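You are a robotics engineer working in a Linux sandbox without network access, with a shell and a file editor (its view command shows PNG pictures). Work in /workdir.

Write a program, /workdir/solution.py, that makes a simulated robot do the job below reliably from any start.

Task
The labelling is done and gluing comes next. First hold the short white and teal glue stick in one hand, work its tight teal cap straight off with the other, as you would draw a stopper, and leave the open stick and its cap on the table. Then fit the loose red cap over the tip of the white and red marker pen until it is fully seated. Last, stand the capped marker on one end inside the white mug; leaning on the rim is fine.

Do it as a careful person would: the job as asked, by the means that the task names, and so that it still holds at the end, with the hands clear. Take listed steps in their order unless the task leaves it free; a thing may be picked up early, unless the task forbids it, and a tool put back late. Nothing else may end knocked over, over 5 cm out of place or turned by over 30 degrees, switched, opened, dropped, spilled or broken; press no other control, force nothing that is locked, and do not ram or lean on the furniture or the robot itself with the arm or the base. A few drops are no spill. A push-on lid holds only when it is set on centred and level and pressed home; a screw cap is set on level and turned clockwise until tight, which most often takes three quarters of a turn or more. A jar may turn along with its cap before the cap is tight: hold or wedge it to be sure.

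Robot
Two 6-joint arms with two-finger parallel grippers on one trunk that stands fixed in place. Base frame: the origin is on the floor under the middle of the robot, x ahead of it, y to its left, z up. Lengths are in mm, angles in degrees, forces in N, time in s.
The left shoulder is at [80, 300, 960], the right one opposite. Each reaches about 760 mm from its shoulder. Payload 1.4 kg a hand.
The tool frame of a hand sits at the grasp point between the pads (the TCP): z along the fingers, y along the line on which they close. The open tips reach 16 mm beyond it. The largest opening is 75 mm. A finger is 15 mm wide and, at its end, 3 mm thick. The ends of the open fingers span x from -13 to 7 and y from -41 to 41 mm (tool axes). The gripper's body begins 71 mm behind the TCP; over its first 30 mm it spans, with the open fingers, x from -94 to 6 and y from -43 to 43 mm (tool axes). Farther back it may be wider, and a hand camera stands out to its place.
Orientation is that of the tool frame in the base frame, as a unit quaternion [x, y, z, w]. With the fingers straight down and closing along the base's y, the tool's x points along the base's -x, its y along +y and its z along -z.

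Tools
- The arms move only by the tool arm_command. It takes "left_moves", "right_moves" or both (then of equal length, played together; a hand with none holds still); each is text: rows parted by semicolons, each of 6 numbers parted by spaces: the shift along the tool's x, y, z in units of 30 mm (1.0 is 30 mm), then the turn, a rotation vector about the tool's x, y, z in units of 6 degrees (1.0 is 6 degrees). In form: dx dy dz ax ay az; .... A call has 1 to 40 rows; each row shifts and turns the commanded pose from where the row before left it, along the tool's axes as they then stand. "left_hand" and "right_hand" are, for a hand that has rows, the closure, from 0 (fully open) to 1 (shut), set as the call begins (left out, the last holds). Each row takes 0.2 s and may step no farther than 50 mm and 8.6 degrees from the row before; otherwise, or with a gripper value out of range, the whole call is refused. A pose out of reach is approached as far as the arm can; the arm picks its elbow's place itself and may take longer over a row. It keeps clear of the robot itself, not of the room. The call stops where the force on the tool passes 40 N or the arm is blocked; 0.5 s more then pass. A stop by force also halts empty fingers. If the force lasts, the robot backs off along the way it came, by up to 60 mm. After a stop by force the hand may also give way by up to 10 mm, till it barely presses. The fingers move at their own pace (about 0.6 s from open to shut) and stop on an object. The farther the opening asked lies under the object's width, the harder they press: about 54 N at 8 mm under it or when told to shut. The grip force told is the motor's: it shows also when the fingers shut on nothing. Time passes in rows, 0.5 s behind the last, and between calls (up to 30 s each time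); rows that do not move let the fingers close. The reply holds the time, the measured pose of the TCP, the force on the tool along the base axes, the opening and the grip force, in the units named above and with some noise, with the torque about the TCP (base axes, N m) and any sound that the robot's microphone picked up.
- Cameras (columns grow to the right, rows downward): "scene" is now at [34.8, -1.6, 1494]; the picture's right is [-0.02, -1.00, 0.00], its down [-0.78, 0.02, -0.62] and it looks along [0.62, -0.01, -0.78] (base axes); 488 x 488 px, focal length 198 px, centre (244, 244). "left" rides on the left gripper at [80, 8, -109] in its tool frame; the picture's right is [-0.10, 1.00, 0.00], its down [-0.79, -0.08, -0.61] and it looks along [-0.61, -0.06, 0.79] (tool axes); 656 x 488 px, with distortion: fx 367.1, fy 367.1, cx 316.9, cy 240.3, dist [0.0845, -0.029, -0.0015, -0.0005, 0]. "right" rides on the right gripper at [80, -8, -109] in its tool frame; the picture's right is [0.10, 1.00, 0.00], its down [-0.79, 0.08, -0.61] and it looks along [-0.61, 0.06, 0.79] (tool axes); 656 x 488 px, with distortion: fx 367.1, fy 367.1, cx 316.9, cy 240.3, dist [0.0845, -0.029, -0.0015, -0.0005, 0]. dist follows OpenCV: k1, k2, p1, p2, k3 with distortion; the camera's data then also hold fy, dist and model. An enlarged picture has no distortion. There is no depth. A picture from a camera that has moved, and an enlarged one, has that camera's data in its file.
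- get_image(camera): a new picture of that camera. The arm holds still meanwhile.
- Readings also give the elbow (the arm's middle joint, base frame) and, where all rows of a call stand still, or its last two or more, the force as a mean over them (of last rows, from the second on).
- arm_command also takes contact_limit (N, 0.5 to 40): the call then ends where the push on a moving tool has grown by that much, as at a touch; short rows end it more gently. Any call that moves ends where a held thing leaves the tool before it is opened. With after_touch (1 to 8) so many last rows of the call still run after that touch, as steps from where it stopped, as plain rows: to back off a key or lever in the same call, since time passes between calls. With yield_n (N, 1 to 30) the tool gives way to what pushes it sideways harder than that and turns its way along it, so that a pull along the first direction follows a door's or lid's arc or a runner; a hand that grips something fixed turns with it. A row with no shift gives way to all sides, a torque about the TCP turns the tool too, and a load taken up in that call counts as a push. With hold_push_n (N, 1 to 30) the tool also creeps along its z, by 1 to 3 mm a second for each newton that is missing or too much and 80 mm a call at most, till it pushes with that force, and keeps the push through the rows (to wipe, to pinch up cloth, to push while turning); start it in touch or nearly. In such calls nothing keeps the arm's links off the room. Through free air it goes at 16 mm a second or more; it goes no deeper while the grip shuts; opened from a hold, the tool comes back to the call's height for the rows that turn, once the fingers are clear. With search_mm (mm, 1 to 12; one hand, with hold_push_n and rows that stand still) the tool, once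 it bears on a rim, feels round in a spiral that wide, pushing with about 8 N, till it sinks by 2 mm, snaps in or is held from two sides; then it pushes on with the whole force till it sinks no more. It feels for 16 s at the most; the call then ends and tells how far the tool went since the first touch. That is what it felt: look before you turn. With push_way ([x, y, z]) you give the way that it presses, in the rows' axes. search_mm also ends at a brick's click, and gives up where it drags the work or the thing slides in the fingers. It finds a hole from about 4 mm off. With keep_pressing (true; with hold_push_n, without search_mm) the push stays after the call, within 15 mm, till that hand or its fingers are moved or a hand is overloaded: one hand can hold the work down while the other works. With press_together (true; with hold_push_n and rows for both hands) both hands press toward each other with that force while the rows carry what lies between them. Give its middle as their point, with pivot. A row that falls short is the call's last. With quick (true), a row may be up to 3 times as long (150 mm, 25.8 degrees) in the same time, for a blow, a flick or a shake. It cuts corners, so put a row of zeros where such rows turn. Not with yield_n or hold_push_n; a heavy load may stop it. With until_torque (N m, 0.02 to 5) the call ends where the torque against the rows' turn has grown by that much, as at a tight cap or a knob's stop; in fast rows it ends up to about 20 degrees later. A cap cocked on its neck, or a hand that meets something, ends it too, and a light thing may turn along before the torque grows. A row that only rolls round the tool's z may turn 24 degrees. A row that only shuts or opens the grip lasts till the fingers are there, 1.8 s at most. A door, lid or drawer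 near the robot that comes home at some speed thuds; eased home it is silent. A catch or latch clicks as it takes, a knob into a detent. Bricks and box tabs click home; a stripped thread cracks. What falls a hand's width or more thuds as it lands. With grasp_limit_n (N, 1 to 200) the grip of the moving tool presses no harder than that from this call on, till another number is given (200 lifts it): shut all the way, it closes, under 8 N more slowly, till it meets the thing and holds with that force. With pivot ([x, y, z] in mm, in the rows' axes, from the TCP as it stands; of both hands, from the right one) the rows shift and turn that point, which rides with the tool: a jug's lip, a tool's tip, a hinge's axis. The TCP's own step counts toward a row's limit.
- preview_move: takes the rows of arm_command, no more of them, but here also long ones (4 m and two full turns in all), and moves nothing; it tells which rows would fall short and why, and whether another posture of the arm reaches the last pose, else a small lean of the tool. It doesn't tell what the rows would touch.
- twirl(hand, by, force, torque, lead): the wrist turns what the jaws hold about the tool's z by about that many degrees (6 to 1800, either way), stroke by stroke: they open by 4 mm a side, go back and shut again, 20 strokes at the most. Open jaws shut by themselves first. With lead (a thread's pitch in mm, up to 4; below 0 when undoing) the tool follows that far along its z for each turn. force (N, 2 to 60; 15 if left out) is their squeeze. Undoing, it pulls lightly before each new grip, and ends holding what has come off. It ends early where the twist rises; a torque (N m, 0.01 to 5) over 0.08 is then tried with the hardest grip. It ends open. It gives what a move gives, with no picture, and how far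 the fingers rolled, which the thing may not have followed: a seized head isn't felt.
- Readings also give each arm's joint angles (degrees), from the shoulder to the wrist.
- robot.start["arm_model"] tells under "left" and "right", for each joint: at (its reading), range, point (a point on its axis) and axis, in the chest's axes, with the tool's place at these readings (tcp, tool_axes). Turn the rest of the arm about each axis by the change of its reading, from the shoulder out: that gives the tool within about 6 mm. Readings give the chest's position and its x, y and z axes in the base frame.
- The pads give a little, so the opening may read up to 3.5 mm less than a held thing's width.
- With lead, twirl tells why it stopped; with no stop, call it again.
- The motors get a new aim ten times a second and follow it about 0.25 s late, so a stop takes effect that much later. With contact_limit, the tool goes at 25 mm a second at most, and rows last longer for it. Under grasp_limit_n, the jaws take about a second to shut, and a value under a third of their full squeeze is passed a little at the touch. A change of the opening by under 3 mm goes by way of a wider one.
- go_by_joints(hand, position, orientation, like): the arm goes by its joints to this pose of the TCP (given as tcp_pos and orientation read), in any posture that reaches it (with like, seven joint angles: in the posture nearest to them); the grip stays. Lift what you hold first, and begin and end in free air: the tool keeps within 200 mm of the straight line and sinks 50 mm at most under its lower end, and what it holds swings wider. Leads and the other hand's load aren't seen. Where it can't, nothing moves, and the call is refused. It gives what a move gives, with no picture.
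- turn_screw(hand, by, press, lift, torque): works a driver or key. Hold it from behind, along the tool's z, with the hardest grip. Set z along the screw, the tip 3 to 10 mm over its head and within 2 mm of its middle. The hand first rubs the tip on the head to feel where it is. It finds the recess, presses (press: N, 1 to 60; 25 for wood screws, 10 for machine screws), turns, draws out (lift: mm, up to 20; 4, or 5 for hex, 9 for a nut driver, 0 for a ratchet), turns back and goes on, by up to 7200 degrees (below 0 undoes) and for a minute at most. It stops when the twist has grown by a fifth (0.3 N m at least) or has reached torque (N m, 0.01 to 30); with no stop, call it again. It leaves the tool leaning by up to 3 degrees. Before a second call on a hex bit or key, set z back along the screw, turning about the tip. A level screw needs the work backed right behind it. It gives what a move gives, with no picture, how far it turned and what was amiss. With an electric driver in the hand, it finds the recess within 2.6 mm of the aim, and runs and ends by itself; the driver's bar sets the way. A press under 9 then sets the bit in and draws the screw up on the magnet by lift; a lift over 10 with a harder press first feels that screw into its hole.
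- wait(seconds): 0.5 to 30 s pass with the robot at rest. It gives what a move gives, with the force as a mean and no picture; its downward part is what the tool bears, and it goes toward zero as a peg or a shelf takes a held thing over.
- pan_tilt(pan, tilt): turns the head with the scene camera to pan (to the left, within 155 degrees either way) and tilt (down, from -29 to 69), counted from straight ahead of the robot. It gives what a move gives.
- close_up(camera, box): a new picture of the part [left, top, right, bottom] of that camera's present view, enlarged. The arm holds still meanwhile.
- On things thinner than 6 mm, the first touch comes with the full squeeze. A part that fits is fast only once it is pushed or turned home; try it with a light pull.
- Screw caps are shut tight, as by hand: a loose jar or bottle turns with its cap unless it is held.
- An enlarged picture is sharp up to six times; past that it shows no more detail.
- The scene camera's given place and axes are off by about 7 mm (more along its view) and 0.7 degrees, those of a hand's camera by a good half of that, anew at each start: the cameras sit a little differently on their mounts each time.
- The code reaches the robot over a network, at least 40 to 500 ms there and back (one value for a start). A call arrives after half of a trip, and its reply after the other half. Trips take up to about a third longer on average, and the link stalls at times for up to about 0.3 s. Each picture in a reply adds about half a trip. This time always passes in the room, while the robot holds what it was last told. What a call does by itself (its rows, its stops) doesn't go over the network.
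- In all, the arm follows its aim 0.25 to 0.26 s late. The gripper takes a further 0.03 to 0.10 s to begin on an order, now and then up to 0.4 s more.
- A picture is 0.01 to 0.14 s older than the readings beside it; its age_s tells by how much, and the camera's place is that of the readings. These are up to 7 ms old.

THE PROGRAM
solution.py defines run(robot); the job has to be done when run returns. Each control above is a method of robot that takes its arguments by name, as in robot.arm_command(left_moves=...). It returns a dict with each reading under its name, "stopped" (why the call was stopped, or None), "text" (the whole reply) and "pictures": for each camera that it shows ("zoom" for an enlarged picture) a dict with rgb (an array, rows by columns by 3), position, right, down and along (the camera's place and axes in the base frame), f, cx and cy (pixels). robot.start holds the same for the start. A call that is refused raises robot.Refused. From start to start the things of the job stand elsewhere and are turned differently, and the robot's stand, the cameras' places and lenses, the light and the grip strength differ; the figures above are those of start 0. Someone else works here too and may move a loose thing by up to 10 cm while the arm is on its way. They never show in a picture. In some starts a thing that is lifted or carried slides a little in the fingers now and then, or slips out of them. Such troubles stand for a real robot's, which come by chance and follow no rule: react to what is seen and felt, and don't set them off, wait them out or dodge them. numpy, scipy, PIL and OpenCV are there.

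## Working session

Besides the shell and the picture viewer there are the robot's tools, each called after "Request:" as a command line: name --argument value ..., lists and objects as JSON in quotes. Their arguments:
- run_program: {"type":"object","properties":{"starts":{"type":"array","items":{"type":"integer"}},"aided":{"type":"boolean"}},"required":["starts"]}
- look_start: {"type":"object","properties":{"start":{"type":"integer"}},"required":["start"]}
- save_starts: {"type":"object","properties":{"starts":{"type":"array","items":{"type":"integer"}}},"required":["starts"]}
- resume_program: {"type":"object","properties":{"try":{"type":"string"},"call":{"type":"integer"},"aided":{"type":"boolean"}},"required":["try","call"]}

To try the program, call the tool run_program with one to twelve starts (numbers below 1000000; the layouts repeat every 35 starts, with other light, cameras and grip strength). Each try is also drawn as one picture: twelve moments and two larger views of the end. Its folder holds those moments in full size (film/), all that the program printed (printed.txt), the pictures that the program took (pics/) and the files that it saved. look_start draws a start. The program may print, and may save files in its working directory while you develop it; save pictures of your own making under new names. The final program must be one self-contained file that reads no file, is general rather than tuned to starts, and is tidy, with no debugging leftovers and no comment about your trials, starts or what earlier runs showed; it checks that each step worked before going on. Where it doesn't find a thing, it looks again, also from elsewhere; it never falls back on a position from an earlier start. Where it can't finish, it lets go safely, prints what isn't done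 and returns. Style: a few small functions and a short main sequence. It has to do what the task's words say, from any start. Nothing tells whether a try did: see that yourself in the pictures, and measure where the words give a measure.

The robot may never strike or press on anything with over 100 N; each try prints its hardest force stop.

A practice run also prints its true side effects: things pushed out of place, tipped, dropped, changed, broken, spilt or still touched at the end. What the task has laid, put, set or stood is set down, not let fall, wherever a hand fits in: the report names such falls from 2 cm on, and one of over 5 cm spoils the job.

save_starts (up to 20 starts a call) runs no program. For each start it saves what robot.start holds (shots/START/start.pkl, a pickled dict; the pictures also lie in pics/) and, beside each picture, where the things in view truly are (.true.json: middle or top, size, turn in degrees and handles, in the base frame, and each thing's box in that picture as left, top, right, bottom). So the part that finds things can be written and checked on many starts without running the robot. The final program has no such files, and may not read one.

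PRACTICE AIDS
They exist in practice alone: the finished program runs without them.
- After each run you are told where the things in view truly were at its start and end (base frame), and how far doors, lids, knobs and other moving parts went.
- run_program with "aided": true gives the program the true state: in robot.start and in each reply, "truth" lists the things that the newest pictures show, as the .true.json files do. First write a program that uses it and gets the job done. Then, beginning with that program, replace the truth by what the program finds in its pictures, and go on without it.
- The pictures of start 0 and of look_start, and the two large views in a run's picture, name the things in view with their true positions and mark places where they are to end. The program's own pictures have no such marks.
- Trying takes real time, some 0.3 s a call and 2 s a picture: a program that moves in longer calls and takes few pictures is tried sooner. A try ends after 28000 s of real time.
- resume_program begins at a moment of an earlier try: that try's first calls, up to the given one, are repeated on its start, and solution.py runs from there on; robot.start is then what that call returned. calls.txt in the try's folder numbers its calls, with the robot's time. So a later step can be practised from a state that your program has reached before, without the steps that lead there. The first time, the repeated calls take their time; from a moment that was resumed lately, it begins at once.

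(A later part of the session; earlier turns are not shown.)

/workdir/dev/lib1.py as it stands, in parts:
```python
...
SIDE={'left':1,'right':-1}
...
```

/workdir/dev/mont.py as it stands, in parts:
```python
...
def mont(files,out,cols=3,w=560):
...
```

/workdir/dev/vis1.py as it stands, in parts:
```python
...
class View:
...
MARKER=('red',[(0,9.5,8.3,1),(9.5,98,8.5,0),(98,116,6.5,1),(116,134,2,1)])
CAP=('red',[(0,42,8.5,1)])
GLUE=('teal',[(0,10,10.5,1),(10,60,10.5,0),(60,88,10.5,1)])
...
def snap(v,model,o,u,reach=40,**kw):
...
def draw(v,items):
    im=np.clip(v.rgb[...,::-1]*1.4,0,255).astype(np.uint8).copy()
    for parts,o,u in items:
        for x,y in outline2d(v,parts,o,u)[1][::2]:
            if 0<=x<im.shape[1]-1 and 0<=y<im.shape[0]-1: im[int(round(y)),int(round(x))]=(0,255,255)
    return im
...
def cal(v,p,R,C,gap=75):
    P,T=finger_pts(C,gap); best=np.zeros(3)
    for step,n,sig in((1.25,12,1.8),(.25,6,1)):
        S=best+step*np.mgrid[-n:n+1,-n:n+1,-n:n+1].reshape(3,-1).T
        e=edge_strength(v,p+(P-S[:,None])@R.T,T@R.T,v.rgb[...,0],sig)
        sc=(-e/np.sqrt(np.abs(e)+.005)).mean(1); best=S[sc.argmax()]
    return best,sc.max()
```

```bash
cd /workdir && ls dev runs | head -100 && cat dev/lib1.py && cat dev/vis1.py
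```

```text
dev:
camerr.py
lib0.py
lib1.py
mont.py
t1.py
t2.py
t3.py
t4.py
vis1.py

runs:
003_start1
004_start1
005_start1
006_start1
007_start1
008_start0
008_start11
008_start12
008_start13
008_start16
008_start2
008_start24
008_start29
008_start3
008_start31
008_start7
008_start9
import numpy as np, cv2, pickle, time
from scipy.spatial.transform import Rotation as Rot
np.set_printoptions(precision=2, suppress=True, linewidth=200)
X,Y,Z=np.eye(3)
SIDE={'left':1,'right':-1}
LOG=[]
def unit(v):
    v=np.asarray(v,float); return v/np.linalg.norm(v)
def frame(z,x):
    z=unit(z); x=np.asarray(x,float); x=unit(x-z*(x@z)); return np.column_stack([x,np.cross(z,x),z])
def rot(axis,deg): return Rot.from_rotvec(unit(axis)*np.radians(deg)).as_matrix()
def rv(R): return np.degrees(Rot.from_matrix(R).as_rotvec())
def hold(u,tilt,roll=0):
    """tool axes holding a rod of direction u (camera side); tilt 0: fingers square to it, 90: along it"""
    u=unit(u); B=np.column_stack([u,unit(np.cross(-Z,u)),unit(-Z+u*(u@Z))])
    return rot(u,roll)@B@rot(Y,tilt)
def joints(h,p,R):
    W=np.asarray(p,float)-R@[44,0,166.3]-[60,300*SIDE[h],960]
    r=unit(W*[1,1,0]); n=np.cross(Z,r); z=R[:,2]
    d=unit(z-n*(z@n)); Q=W-74*d; rho,hh=Q@r-20,Q[2]
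    c=(rho**2+hh**2-264**2-252.25**2)/(2*264*252.25)
    b=np.arccos(np.clip(c,-1,1))
    j2=np.degrees(np.arctan2(rho,hh)-np.arctan2(252.25*np.sin(b),264+252.25*np.cos(b)))
    j4=np.degrees(b)+13.75
    j5=np.degrees(np.arctan2(d@r,d[2]))%360-j2-j4
    a=np.cross(n,d)
    return np.array([np.degrees(np.arctan2(r[1],r[0]))*-SIDE[h],j2,j4,j5,np.degrees(np.arcsin(z@n))*SIDE[h],np.degrees(np.arctan2(np.cross(a,R[:,0])@z,a@R[:,0]))*-SIDE[h],np.hypot(rho,hh)])
class Rig:
    def __init__(s,robot):
        s.r=robot; s.last=robot.start; s.pics=[]
        if 'left_tcp_pos' not in s.last: s.last=robot.wait(seconds=0.5)
        s.cmd={h:s.pose(h) for h in SIDE}
    def pose(s,h):
        return np.array(s.last[h+'_tcp_pos'],float),Rot.from_quat(s.last[h+'_orientation']).as_matrix()
    def rows(s,h,p1,R1,n):
        p0,R0=s.cmd[h]; w=Rot.from_matrix(R0.T@R1).as_rotvec()/n; out=[];R=R0
        for i in range(n):
            d=R.T@(p1-p0)/n
            out.append(list(d/30)+list(np.degrees(w)/6)); R=R@Rot.from_rotvec(w).as_matrix()
        return out
    def raw(s,tag='',**kw):
        hs=[h for h in SIDE if h+'_moves' in kw]
        for h in hs: kw[h+'_moves']='; '.join(' '.join('%.5f'%v for v in r) for r in kw[h+'_moves'])
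        b={h:s.pose(h) for h in hs}
        s.last=s.r.arm_command(**kw)
        LOG.append((tag,{k:v for k,v in s.last.items() if k!='pictures'}))
        if tag:
            for h in hs: s.report(h,tag,b[h])
        return s.last
    def move(s,step=35,turn=7,still=0,tag='',**kw):
        goals={h:kw.pop(h) for h in('left','right') if h in kw}
        n=1
        for h,(p,R) in goals.items():
            p0,R0=s.cmd[h]
            n=max(n,int(np.ceil(np.linalg.norm(np.array(p)-p0)/step)),int(np.ceil(np.linalg.norm(rv(R0.T@R))/turn)))
        n=min(n,40-still)
        for h,(p,R) in goals.items():
            kw[h+'_moves']=s.rows(h,np.array(p,float),R,n)+[[0]*6]*still
        s.raw(**kw)
        for h,(p,R) in goals.items():
            p=np.array(p,float); p0,R0=s.cmd[h]; q,Q=s.pose(h)
            if any(k.startswith(h+' hand') for k in s.last): s.cmd[h]=(q,Q)
            elif s.last['stopped']:
                d=p-p0; k=np.clip((q-p0)@d/(d@d+1e-9),0,1); s.cmd[h]=(p0+k*d,R0@Rot.from_rotvec(k*np.radians(rv(R0.T@R))).as_matrix())
            else: s.cmd[h]=(p,R)
            s.report(h,tag,s.cmd[h])
        return s.last
    def shift(s,h,d,**kw):
        p,R=s.cmd[h]; return s.move(**{h:(p+d,R)},**kw)
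    def grip(s,h,gap,n=4,**kw):
        return s.raw(tag='grip',**{h+'_moves':[[0]*6]*n,h+'_hand':1-gap/75},**kw)
    def report(s,h,tag='',goal=None):
        q,Q=s.pose(h); L=s.last; p,R=goal or (q,Q)
        extra={k:v for k,v in L.items() if not k.startswith(('left_','right_','chest','head','left joints','right joints')) and k not in('stopped','text','pictures','truth','clock') and v is not None}
        print(tag,h[0],'t',L['clock'],'at',q,'err',q-p,rv(Q@R.T).round(1),'F',L[h+'_wrist_force'],'T',L[h+'_wrist_torque'],'gap',L[h+'_finger_gap'],L[h+'_gripper_force'],extra or '')
    def truth(s,rep=None):
        return {t['name']:t for t in (rep or s.last).get('truth',[])}
    def show(s,*names):
        T=s.truth()
        for n in names:
            if n in T: print('   TRUE',n,T[n]['centre'],'yaw',T[n]['yaw'],'tilt',T[n]['tilt'],T[n]['foot_top_z'],{k:v for k,v in T[n].items() if k not in('name','centre','yaw','tilt','foot_top_z','size','box')})
    def pic(s,cam,box=None):
        r=s.r.get_image(camera=cam) if box is None else s.r.close_up(camera=cam,box=[int(v) for v in box])
        p=list(r['pictures'].values())[0]
        if 'truth' in r: s.last['truth']=r['truth']
        s.pics.append((cam,p,{k:v for k,v in s.last.items() if k!='pictures'}))
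        if box is None: setattr(s,'cam_'+cam,p)
        return p
    def zoom(s,P,half):
        c=s.cam_scene; d=np.asarray(P,float)-c['position']; z=d@c['along']
        u,v=c['cx']+c['f']*(d@c['right'])/z,c['cy']+c['f']*(d@c['down'])/z; k=half*c['f']/z
        return s.pic('scene',[u-k,v-k,u+k,v+k])
    def dump(s):
        pickle.dump((LOG,s.pics),open('log.pkl','wb'))
from scipy.spatial import cKDTree
from scipy.ndimage import map_coordinates
class View:
    def __init__(s,pic,shift=0):
        s.f=pic['f']; s.c=np.array([pic['cx'],pic['cy']]); rgb=np.ascontiguousarray(pic['rgb'])
        if 'dist' in pic:
            K=np.array([[s.f,0,s.c[0]],[0,s.f,s.c[1]],[0,0,1]])
            m=cv2.initUndistortRectifyMap(K,np.array(pic['dist'],float),None,K,rgb.shape[1::-1],cv2.CV_32FC1)
            rgb=cv2.remap(rgb,*m,cv2.INTER_LINEAR,borderMode=cv2.BORDER_REPLICATE)
        s.rgb=cv2.GaussianBlur(rgb.astype(np.float32),(0,0),0.7)
        s.eye=np.array(pic['position'],float)+shift
        s.axes=np.column_stack([pic['right'],pic['down'],pic['along']])
    def project(s,P):
        q=(P-s.eye)@s.axes; return s.c+s.f*q[...,:2]/q[...,2:]
    def ray(s,uv):
        q=(uv-s.c)/s.f; return q@s.axes[:,:2].T+s.axes[:,2]
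    def at_height(s,uv,z):
        r=s.ray(uv); return s.eye+r*(z-s.eye[2])/r[...,2:]
    def mask(s,colour):
        L=np.log(s.rgb+6); rg=L[...,0]-L[...,1]; bg=L[...,2]-L[...,1]
        rg=rg-np.clip(np.median(rg),.1,.45); bg=bg-np.clip(np.median(bg),-.6,-.2)
        return rg>0.45 if colour=='red' else (rg<-0.52)&(bg<0.3)
    def blobs(s,colour):
        m=s.mask(colour).astype(np.uint8); out=[]
        for c in cv2.findContours(m,cv2.RETR_EXTERNAL,cv2.CHAIN_APPROX_NONE)[0]:
            M=cv2.moments(c)
            if M['m00']<15: continue
            p=c[:,0].astype(float); t=np.roll(p,-2,0)-np.roll(p,2,0)
            n=np.c_[-t[:,1],t[:,0]]; n/=np.linalg.norm(n,axis=1)[:,None]+1e-9
            k=np.arange(-3,3.1,.5); q=(p[:,None]+k[:,None]*n[:,None]).astype(np.float32)
            prof=cv2.remap(s.rgb,q[...,0],q[...,1],cv2.INTER_LINEAR,borderMode=cv2.BORDER_REPLICATE)
            d=np.diff(prof,axis=1); d=np.abs(d[...,0]-1.35*d[...,1])**2*4+(d**2).sum(2)
            d=d**1.5+1e-9
            p=p+n*((d@(k[1:]-.25))/d.sum(1))[:,None]
            out.append(dict(mid=np.array([M['m10'],M['m01']])/M['m00'],area=M['m00'],p=p,n=n))
        return out
# parts: from, to, radius, coloured
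MARKER=('red',[(0,9.5,8.3,1),(9.5,98,8.5,0),(98,116,6.5,1),(116,134,2,1)])
CAP=('red',[(0,42,8.5,1)])
GLUE=('teal',[(0,10,10.5,1),(10,60,10.5,0),(60,88,10.5,1)])
def outline(parts,o,u,eye,step=0.8):
    """visible edges of coloured parts: points and outward directions"""
    e=eye-o; a=unit(e-u*(e@u)); b=np.cross(u,a); P=[];N=[];T=[]
    for i,(s0,s1,r,col) in enumerate(parts):
        if not col: continue
        w=np.arccos(min(r/(e@a),1))
        ss=np.arange(s0+step/2,s1,step)[:,None]
        for sg in(1,-1):
            n=a*np.cos(w)+sg*b*np.sin(w); P.append(o+ss*u+r*n); N.append(n+0*ss); T.append(u+0*ss)
        for s,sg in((s0,-1),(s1,1)):
            nb=parts[i+sg] if 0<=i+sg<len(parts) else (0,0,0,0)
            if nb[3] and nb[2]>r: continue
            facing=sg*(e@u-s)>0; rr=max(r,nb[2]) if facing else r
            back=(facing and nb[2]<r-1) or (not facing and nb[2]>r+9)
            t=(np.arange(w,2*np.pi-w,step/rr) if back else np.arange(-w,w,step/rr))[:,None]
            k=(np.abs(np.sin(t[:,0]))*rr<=r)&(np.abs(np.sin(t[:,0]))*rr>=nb[2]*nb[3]); t=t[k]
            P.append(o+s*u+rr*(a*np.cos(t)+b*np.sin(t))); N.append(sg*u+0*t); T.append(b*np.cos(t)-a*np.sin(t))
    return np.vstack(P),np.vstack(N),np.vstack(T)
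def outline2d(v,parts,o,u):
    P,N,T=outline(parts,o,u,v.eye); p=v.project(P); t=v.project(P+T*.1)-p
    n=np.c_[-t[:,1],t[:,0]]; n/=np.linalg.norm(n,axis=1)[:,None]+1e-12
    n*=np.sign(((v.project(P+N*.1)-p)*n).sum(1))[:,None]
    return P,p,n
def fit(v,parts,o,u,blobs,sp=(30,30,30),sr=(20,20,20),start=8,pivot=None):
    dp=np.vstack([b['p'] for b in blobs]); dn=np.vstack([b['n'] for b in blobs])
    H,W=v.rgb.shape[:2]; k=(dp>6).all(1)&(dp<[W-7,H-7]).all(1); dp,dn=dp[k],dn[k]
    mid=parts[-1][1]/2 if pivot is None else pivot
    c=o+u*mid; c0,u0=c.copy(),u.copy(); prior=np.diag(np.r_[1/np.array(sp,float),1/np.radians(sr)]**2)
    for scale in np.r_[np.geomspace(start,0.7,10),0.7,0.7]:
        P,p,n=outline2d(v,parts,c-u*mid,u)
        w=2+scale
        dist,j=cKDTree(np.c_[p,w*n]).query(np.c_[dp,w*dn])
        r=((dp-p[j])*n[j]).sum(1)
        q=(P[j]-v.eye)@v.axes
        G=(np.c_[n[j],-(n[j]*q[:,:2]).sum(1)/q[:,2]]*v.f/q[:,2:])@v.axes.T
        J=np.c_[G,np.cross(P[j]-c,G)]
        wt=(dist<3*w)/(1+(r/scale)**2)**2/scale**2*.5
        A=J.T@(J*wt[:,None])+prior
        d=np.linalg.solve(A,J.T@(wt*r)+prior@np.r_[c0-c,np.cross(u,u0)])
        c=c+d[:3]; u=Rot.from_rotvec(d[3:]).apply(u)
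    good=(np.abs(r)<1.5)&(dist<3*w)
    inside=(p>6).all(1)&(p<[W-7,H-7]).all(1)
    cover=(cKDTree(dp).query(p[inside])[0]<2).mean() if inside.any() else 0
    return dict(o=c-u*mid,u=u,explained=good.mean(),cover=cover,rms=np.sqrt((r[good]**2).mean()),cost=np.minimum(r**2,1).mean(),sd=np.sqrt(np.diag(np.linalg.inv(A))))
def snap(v,model,o,u,reach=40,**kw):
    col,parts=model; B=v.blobs(col); best=None
    cs=np.array([o+u*(a+b)/2 for a,b,r,k in parts if k]); depth=(cs-v.eye)@v.axes[:,2]; uv=v.project(cs)
    for c,z in zip(uv,depth):
        for b in B:
            d=(b['mid']-c)*z/v.f
            if np.linalg.norm(d)>reach: continue
            o1=o+v.axes[:,:2]@d
            tree=cKDTree(outline2d(v,parts,o1,u)[1])
            near=[x for x in B if tree.query(x['p'])[0].min()<8*v.f/z]
            if not near: continue
            f=fit(v,parts,o1,u,near,start=8*v.f/z,**kw)
            if best is None or f['cover']>best['cover']: best=f
    return best
def draw(v,items):
    im=np.clip(v.rgb[...,::-1]*1.4,0,255).astype(np.uint8).copy()
    for parts,o,u in items:
        for x,y in outline2d(v,parts,o,u)[1][::2]:
            if 0<=x<im.shape[1]-1 and 0<=y<im.shape[0]-1: im[int(round(y)),int(round(x))]=(0,255,255)
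    return im
def edge_strength(v,P,T,chan,sigma):
    g=cv2.GaussianBlur(np.log(chan+10),(0,0),sigma); gy,gx=np.gradient(g)
    p=v.project(P); t=v.project(P+T*.1)-p; t/=np.linalg.norm(t,axis=-1,keepdims=True)
    p=p.astype(np.float32)
    G=cv2.remap(np.dstack([gx,gy]),p[...,0],p[...,1],cv2.INTER_LINEAR)
    return G[...,0]*t[...,1]-G[...,1]*t[...,0]
def finger_pts(C,gap=75):
    P=[];T=[]
    for sg in(1,-1):
        c=(C+[0,gap/2,0])*[1,sg,1]
        for a,b,n in zip(c[:-1],c[1:],(12,4,6,8)):
            P.append(a+(b-a)*((np.arange(n)+.5)/n)[:,None]); T.append(np.tile(sg*unit(b-a),(n,1)))
    return np.vstack(P),np.vstack(T)
def cal(v,p,R,C,gap=75):
    P,T=finger_pts(C,gap); best=np.zeros(3)
    for step,n,sig in((1.25,12,1.8),(.25,6,1)):
        S=best+step*np.mgrid[-n:n+1,-n:n+1,-n:n+1].reshape(3,-1).T
        e=edge_strength(v,p+(P-S[:,None])@R.T,T@R.T,v.rgb[...,0],sig)
        sc=(-e/np.sqrt(np.abs(e)+.005)).mean(1); best=S[sc.argmax()]
    return best,sc.max()
```

```bash
cd /workdir && cat solution.py | tail -60; ls shots/0 shots/0/pics; cat shots/0/pics/*scene*.true.json | head -150
```

```text
        for h,(p,R) in goals.items():
            p0,R0=s.cmd[h]
            n=max(n,int(np.ceil(np.linalg.norm(np.array(p)-p0)/step)),int(np.ceil(np.linalg.norm(rv(R0.T@R))/turn)))
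        n=min(n,40-still)
        for h,(p,R) in goals.items():
            kw[h+'_moves']=s.rows(h,np.array(p,float),R,n)+[[0]*6]*still
        s.raw(**kw)
        for h,(p,R) in goals.items():
            p=np.array(p,float); p0,R0=s.cmd[h]; q,Q=s.pose(h)
            if any(k.startswith(h+' hand') for k in s.last): s.cmd[h]=(q,Q)
            elif s.last['stopped']:
                d=p-p0; k=np.clip((q-p0)@d/(d@d+1e-9),0,1); s.cmd[h]=(p0+k*d,R0@Rot.from_rotvec(k*np.radians(rv(R0.T@R))).as_matrix())
            else: s.cmd[h]=(p,R)
            s.report(h,tag,s.cmd[h])
        return s.last
    def shift(s,h,d,**kw):
        p,R=s.cmd[h]; return s.move(**{h:(p+d,R)},**kw)
    def grip(s,h,gap,n=4,**kw):
        return s.raw(tag='grip',**{h+'_moves':[[0]*6]*n,h+'_hand':1-gap/75},**kw)
    def report(s,h,tag='',goal=None):
        q,Q=s.pose(h); L=s.last; p,R=goal or (q,Q)
        extra={k:v for k,v in L.items() if not k.startswith(('left_','right_','chest','head','left joints','right joints')) and k not in('stopped','text','pictures','truth','clock') and v is not None}
        print(tag,h[0],'t',L['clock'],'at',q,'err',q-p,rv(Q@R.T).round(1),'F',L[h+'_wrist_force'],'T',L[h+'_wrist_torque'],'gap',L[h+'_finger_gap'],L[h+'_gripper_force'],extra or '')
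    def truth(s,rep=None):
        return {t['name']:t for t in (rep or s.last).get('truth',[])}
    def show(s,*names):
        T=s.truth()
        for n in names:
            if n in T: print('   TRUE',n,T[n]['centre'],'yaw',T[n]['yaw'],'tilt',T[n]['tilt'],T[n]['foot_top_z'],{k:v for k,v in T[n].items() if k not in('name','centre','yaw','tilt','foot_top_z','size','box')})
    def pic(s,cam,box=None):
        r=s.r.get_image(camera=cam) if box is None else s.r.close_up(camera=cam,box=[int(v) for v in box])
        p=list(r['pictures'].values())[0]
        if 'truth' in r: s.last['truth']=r['truth']
        s.pics.append((cam,p,{k:v for k,v in s.last.items() if k!='pictures'}))
        if box is None: setattr(s,'cam_'+cam,p)
        return p
    def zoom(s,P,half):
        c=s.cam_scene; d=np.asarray(P,float)-c['position']; z=d@c['along']
        u,v=c['cx']+c['f']*(d@c['right'])/z,c['cy']+c['f']*(d@c['down'])/z; k=half*c['f']/z
        return s.pic('scene',[u-k,v-k,u+k,v+k])
    def dump(s):
        pickle.dump((LOG,s.pics),open('log.pkl','wb'))
def run(robot):
    g=Rig(robot); T=g.truth()
    m=np.array(T['marker pen']['centre']); s=m+[-1,-144,2]; c=m+[79,-13,13]
    robot.pan_tilt(pan=0,tilt=55)
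    D=frame(-Z,-X)
    g.move(left=([330,420,930],D),right=([330,-420,930],D),tag='park')
    g.pic('scene'); g.zoom([570,0,760],330); g.zoom(m+[30,-60,0],160); g.zoom(T['mug']['centre'],160)
    RR=hold(Y,30); RL=hold(-Y,30)
    g.move(left=(m+[0,100,110],RL),right=(s+[0,-50,90],RR),tag='look')
    g.pic('left'); g.pic('right')
    g.move(left=(m+[0,50,50],RL),right=(s+[0,-35,45],RR),tag='look')
    g.pic('left'); g.pic('right')
    g.move(left=(m+[0,150,130],RL),right=(s+[0,-35,130],RR),tag='look')
    Rc=hold(Y,-25)
    Rc=rot(Z,70)@Rc
    g.move(right=(c+[0,0,75],Rc),tag='cap'); print(joints('right',c+[0,0,75],Rc))
    g.pic('right'); g.pic('left')
    g.dump()
shots/0:
pics
start.pkl

shots/0/pics:
000_left.json
000_left.png
000_left.true.json
000_right.json
000_right.png
000_right.true.json
000_scene.json
000_scene.png
000_scene.true.json
{"time_s": 0.0, "things": [{"name": "glue stick", "centre": [430.0, -141.0, 760.0], "size": [21.0, 21.0, 82.0], "yaw": 0.0, "tilt": 90, "foot_top_z": [750.0, 771.0], "box": [267, 277, 283, 283]}, {"name": "marker pen", "centre": [431.0, 3.0, 758.0], "size": [17.0, 17.0, 134.0], "yaw": 0.0, "tilt": 90, "foot_top_z": [748.0, 768.0], "box": [227, 278, 259, 283]}, {"name": "mug", "centre": [667.0, -6.0, 797.0], "size": [116.0, 78.0, 95.0], "yaw": -126.0, "tilt": 0, "foot_top_z": [750.0, 845.0], "handles": [[635.0, -49.0, 805.0]], "box": [232, 217, 255, 243]}, {"name": "rechargeable cell", "centre": [579.0, 310.0, 760.0], "size": [50.0, 14.0, 14.0], "yaw": -90.0, "tilt": 0, "foot_top_z": [753.0, 767.0], "box": [170, 251, 182, 254]}, {"name": "rechargeable cell", "centre": [613.0, 310.0, 760.0], "size": [50.0, 14.0, 14.0], "yaw": 90.0, "tilt": 0, "foot_top_z": [753.0, 767.0], "box": [172, 245, 183, 248]}, {"name": "left robot wheel", "centre":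 [570.0, -594.0, 779.0], "moves": "turns", "axis": [-0.64, 0.77, 0.0], "pivot": [570.0, -594.0, 779.0], "now": -0.0, "shut_open": [0.0, 360.0], "box": [367, 243, 382, 255]}, {"name": "cell tray", "centre": [630.0, 310.0, 755.0], "size": [101.0, 151.0, 10.0], "yaw": -90.0, "tilt": 0, "foot_top_z": [750.0, 760.0], "box": [164, 232, 191, 258]}, {"name": "glue stick cap", "centre": [430.0, -174.0, 760.0], "size": [21.0, 21.0, 28.0], "yaw": 0.0, "tilt": 90, "foot_top_z": [750.0, 771.0], "box": [282, 277, 290, 282]}, {"name": "rechargeable cell", "centre": [647.0, 310.0, 760.0], "size": [50.0, 14.0, 14.0], "yaw": -90.0, "tilt": 0, "foot_top_z": [753.0, 767.0], "box": [173, 240, 184, 243]}, {"name": "wheeled robot", "centre": [590.0, -647.0, 814.0], "size": [118.0, 88.0, 127.0], "yaw": -140.0, "tilt": 0, "foot_top_z": [750.0, 877.0], "box": [369, 227, 405, 255]}]}
```

```bash
cd /workdir && cat dev/mont.py; cat dev/t3.py; ls runs/008_start0/pics; python3 dev/mont.py 3 600 $(ls runs/008_start0/pics/*.png | tail -9)
```

```text
import sys,cv2,numpy as np,os
def mont(files,out,cols=3,w=560):
    ims=[]
    for f in files:
        im=cv2.imread(f) if isinstance(f,str) else f
        h=int(w*488/656); s=min(w/im.shape[1],h/im.shape[0])
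        im=cv2.resize(im,None,fx=s,fy=s,interpolation=cv2.INTER_AREA)
        c=np.zeros((h+1,w+1,3),np.uint8); c[:im.shape[0],:im.shape[1]]=im
        if isinstance(f,str): cv2.putText(c,'/'.join(f.split('/')[-3:]).replace('/pics','')[-34:],(4,14),0,0.45,(0,255,0),1)
        ims.append(c)
    while len(ims)%cols: ims.append(np.zeros_like(ims[0]))
    cv2.imwrite(out,np.vstack([np.hstack(ims[i:i+cols]) for i in range(0,len(ims),cols)]))
if __name__=='__main__':
    mont(sys.argv[3:],'/workdir/v/m.png',int(sys.argv[1]),int(sys.argv[2]))
def run(robot):
    g=Rig(robot); N=('glue stick','glue stick cap'); g.pic('scene')
    RR=hold(Y,30); RL=hold(-Y,30)
    g.move(right=([440,-130,850],RR),left=([450,140,850],RL),tag='above')
    g.move(right=([440,-130,790],RR),left=([450,140,790],RL),tag='above')
    g.move(right=([440,-130,768],RR),left=([450,140,762],RL),tag='down',step=4); g.show(*N)
    g.grip('left',35);g.grip('right',35); g.show(*N)
    g.move(right=([440,-130,850],RR),left=([450,140,850],RL),tag='above',step=15); g.show(*N)
    g.last=robot.wait(seconds=10); g.show(*N)
    g.pic('right'); g.pic('left'); g.zoom([450,0,760],200)
    g.dump()
000_left.json
000_left.png
000_right.json
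000_right.png
000_scene.json
000_scene.png
003_scene.json
003_scene.png
004_zoom.json
004_zoom.png
005_zoom.json
005_zoom.png
006_zoom.json
006_zoom.png
008_left.json
008_left.png
009_right.json
009_right.png
012_left.json
012_left.png
013_right.json
013_right.png
016_right.json
016_right.png
017_left.json
017_left.png
```

View /workdir/v/m.png

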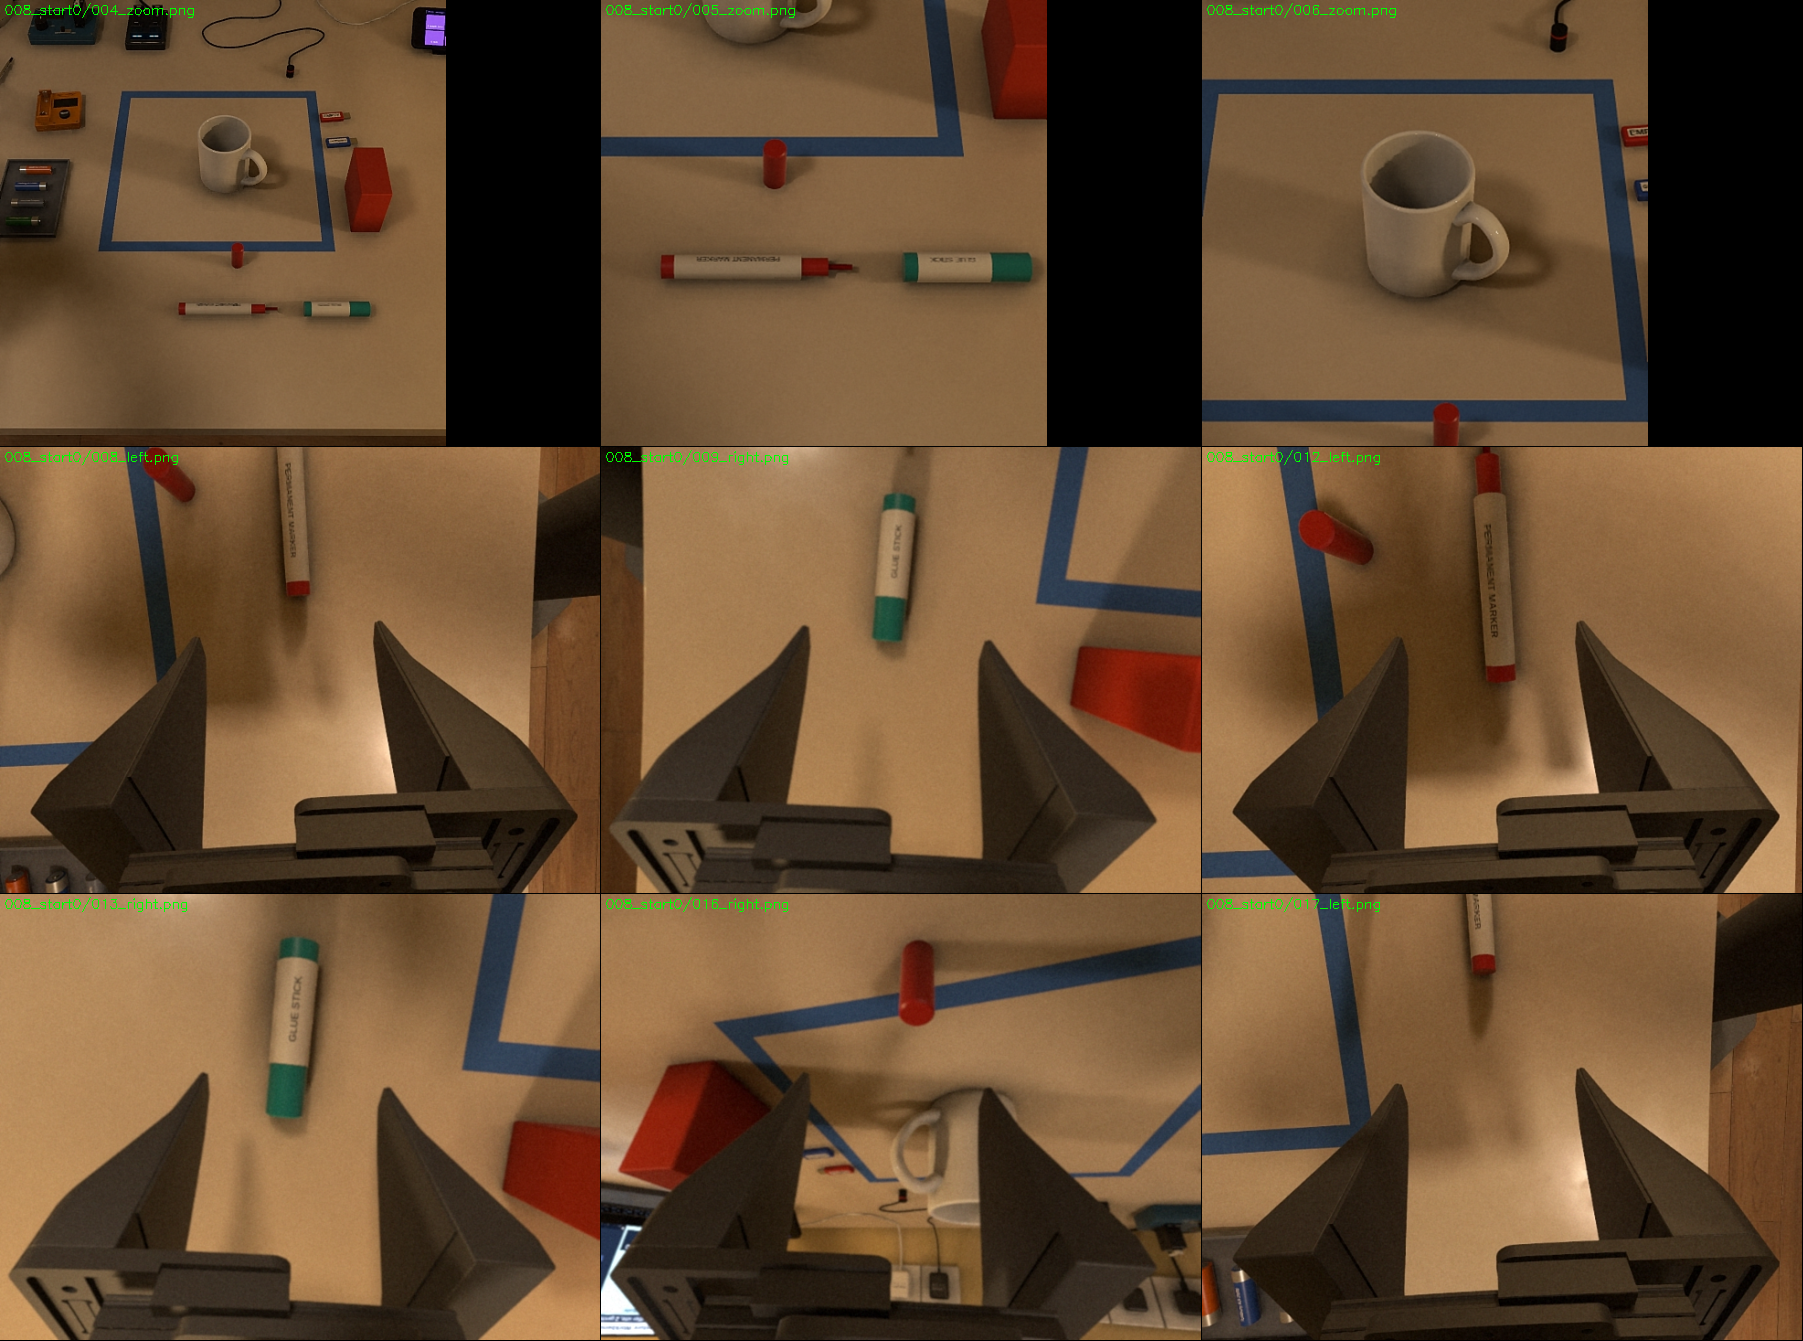

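```bash
cd /workdir && cat > dev/c1.py <<'EOF'
exec(open('dev/lib1.py').read()); exec(open('dev/vis1.py').read())
import glob
C=np.array([[14.57,1.47,-25.17],[15.69,-3.16,-3.76],[14.16,-4.83,-2.28],[6.5,-5.32,-3.78],[-6.31,-5.04,-16.48]])
E=np.array([80,0,-109.])
C2=((C+[0,37.5,0])-E)*(37.5/32.3)+E-[0,37.5,0]
print(C2)
out=[]
for s in range(37):
    st=pickle.load(open(f'shots/{s}/start.pkl','rb'))
    for h in SIDE:
        v=View(st['pictures'][h]); p=np.array(st[h+'_tcp_pos']); R=Rot.from_quat(st[h+'_orientation']).as_matrix()
        d,sc=cal(v,p,R,C2); out.append(np.r_[d,sc,R.T@(v.eye-p),v.f,v.c])
out=np.array(out); print(out[:10]); print(out[0::2].mean(0),out[0::2].std(0)); print(out[1::2].mean(0),out[1::2].std(0))
EOF
python3 dev/c1.py
```

```text
[[  4.04   7.74 -11.67]
 [  5.34   2.37  13.18]
 [  3.56   0.43  14.9 ]
 [ -5.33  -0.14  13.16]
 [-20.21   0.19  -1.59]]
[[  -0.5     2.25    0.      0.51   79.87    7.22 -109.72  367.1   316.9   240.3 ]
 [  -0.75   -2.25    0.5     0.42   81.05   -8.12 -108.37  367.1   316.9   240.3 ]
 [  -3.25    5.5     2.      0.42   80.3     8.58 -109.83  367.1   316.9   240.3 ]
 [   0.5    -3.5    -3.25    0.43   78.82   -8.02 -108.37  367.1   316.9   240.3 ]
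 [  -1.25    0.5    -4.25    0.56   79.66    7.76 -109.96  367.1   316.9   240.3 ]
 [  -2.75    1.75   -1.5     0.45   81.29   -8.79 -108.27  367.1   316.9   240.3 ]
 [   0.25    1.      3.      0.47   79.48    8.42 -110.24  367.1   316.9   240.3 ]
 [   1.75   -0.75   -0.75    0.47   80.08   -9.22 -107.99  367.1   316.9   240.3 ]
 [   1.25   -3.     -5.5     0.48   80.49    7.55 -109.56  367.1   316.9   240.3 ]
 [   2.75   -1.25   -2.5     0.47   81.13   -7.6  -108.68  367.1   316.9   240.3 ]]
[  -1.52   -0.1     0.49    0.48   80.02    7.95 -109.81  367.1   316.9   240.3 ] [2.7  2.96 3.68 0.05 0.46 0.49 0.16 0.   0.   0.  ]
[  -0.29   -0.64   -1.61    0.44   80.11   -8.   -108.2   367.1   316.9   240.3 ] [2.99 2.16 3.93 0.02 0.93 0.88 0.26 0.   0.   0.  ]
```

```bash
cd /workdir && cat > dev/c2.py <<'EOF'
exec(open('dev/lib1.py').read()); exec(open('dev/vis1.py').read())
from mont import mont
C=np.array([[4.9,7.7,-11.2],[6.2,2.35,13.7],[4.5,0.4,15.4],[-4.4,-0.1,13.7],[-19.3,0.1,-1.1]])
ims=[]
for s in (0,2,3,7,9,11):
    LOG,P=pickle.load(open(f'runs/008_start{s}/log.pkl','rb'))
    T={t['name']:t for t in __import__('json').load(open(f'shots/{s}/pics/000_scene.true.json'))['things']}
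    m=np.array(T['marker pen']['centre'])
    print('start',s,m, [t['name'] for t in P[8][2]['truth']])
    for i in (2,6,7,8):
        cam,pic,L=P[i]; v=View(pic)
        if cam!='scene':
            p=np.array(L[cam+'_tcp_pos']); R=Rot.from_quat(L[cam+'_orientation']).as_matrix()
            d,sc=cal(v,p,R,C); print('  cal',cam,d,R.T@(v.eye-p)); v.eye+=R@d
        items=[]
        for name,model,o,u in (('marker',MARKER,m+[0,67,0],-Y),('glue',GLUE,m+[-1,-103,2],-Y),('cap',CAP,m+[79,-13,-8],Z)):
            if (i,name) not in [(2,'marker'),(2,'glue'),(2,'cap'),(6,'marker'),(6,'cap'),(7,'glue'),(8,'cap')]: continue
            t=time.time(); f=snap(v,model,o,u,reach=45)
            if f is None: print(i,name,None); continue
            print('  ',i,name,f['o']-o,f['u'],'expl %.2f cover %.2f rms %.2f'%(f['explained'],f['cover'],f['rms']),f['sd'][:3],'%.2fs'%(time.time()-t))
            items.append((model[1],f['o'],f['u']))
        ims.append(draw(v,items))
mont(ims[:8],'v/m.png',4,500)
EOF
PYTHONPATH=dev python3 dev/c2.py
```

```text
Traceback (most recent call last):
  File "/workdir/dev/c2.py", line 1, in <module>
    exec(open('dev/lib1.py').read()); exec(open('dev/vis1.py').read())
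    ~~~~^^^^^^^^^^^^^^^^^^^^^^^^^^^^
  File "<string>", line 1, in <module>
ModuleNotFoundError: No module named 'cv2'
```

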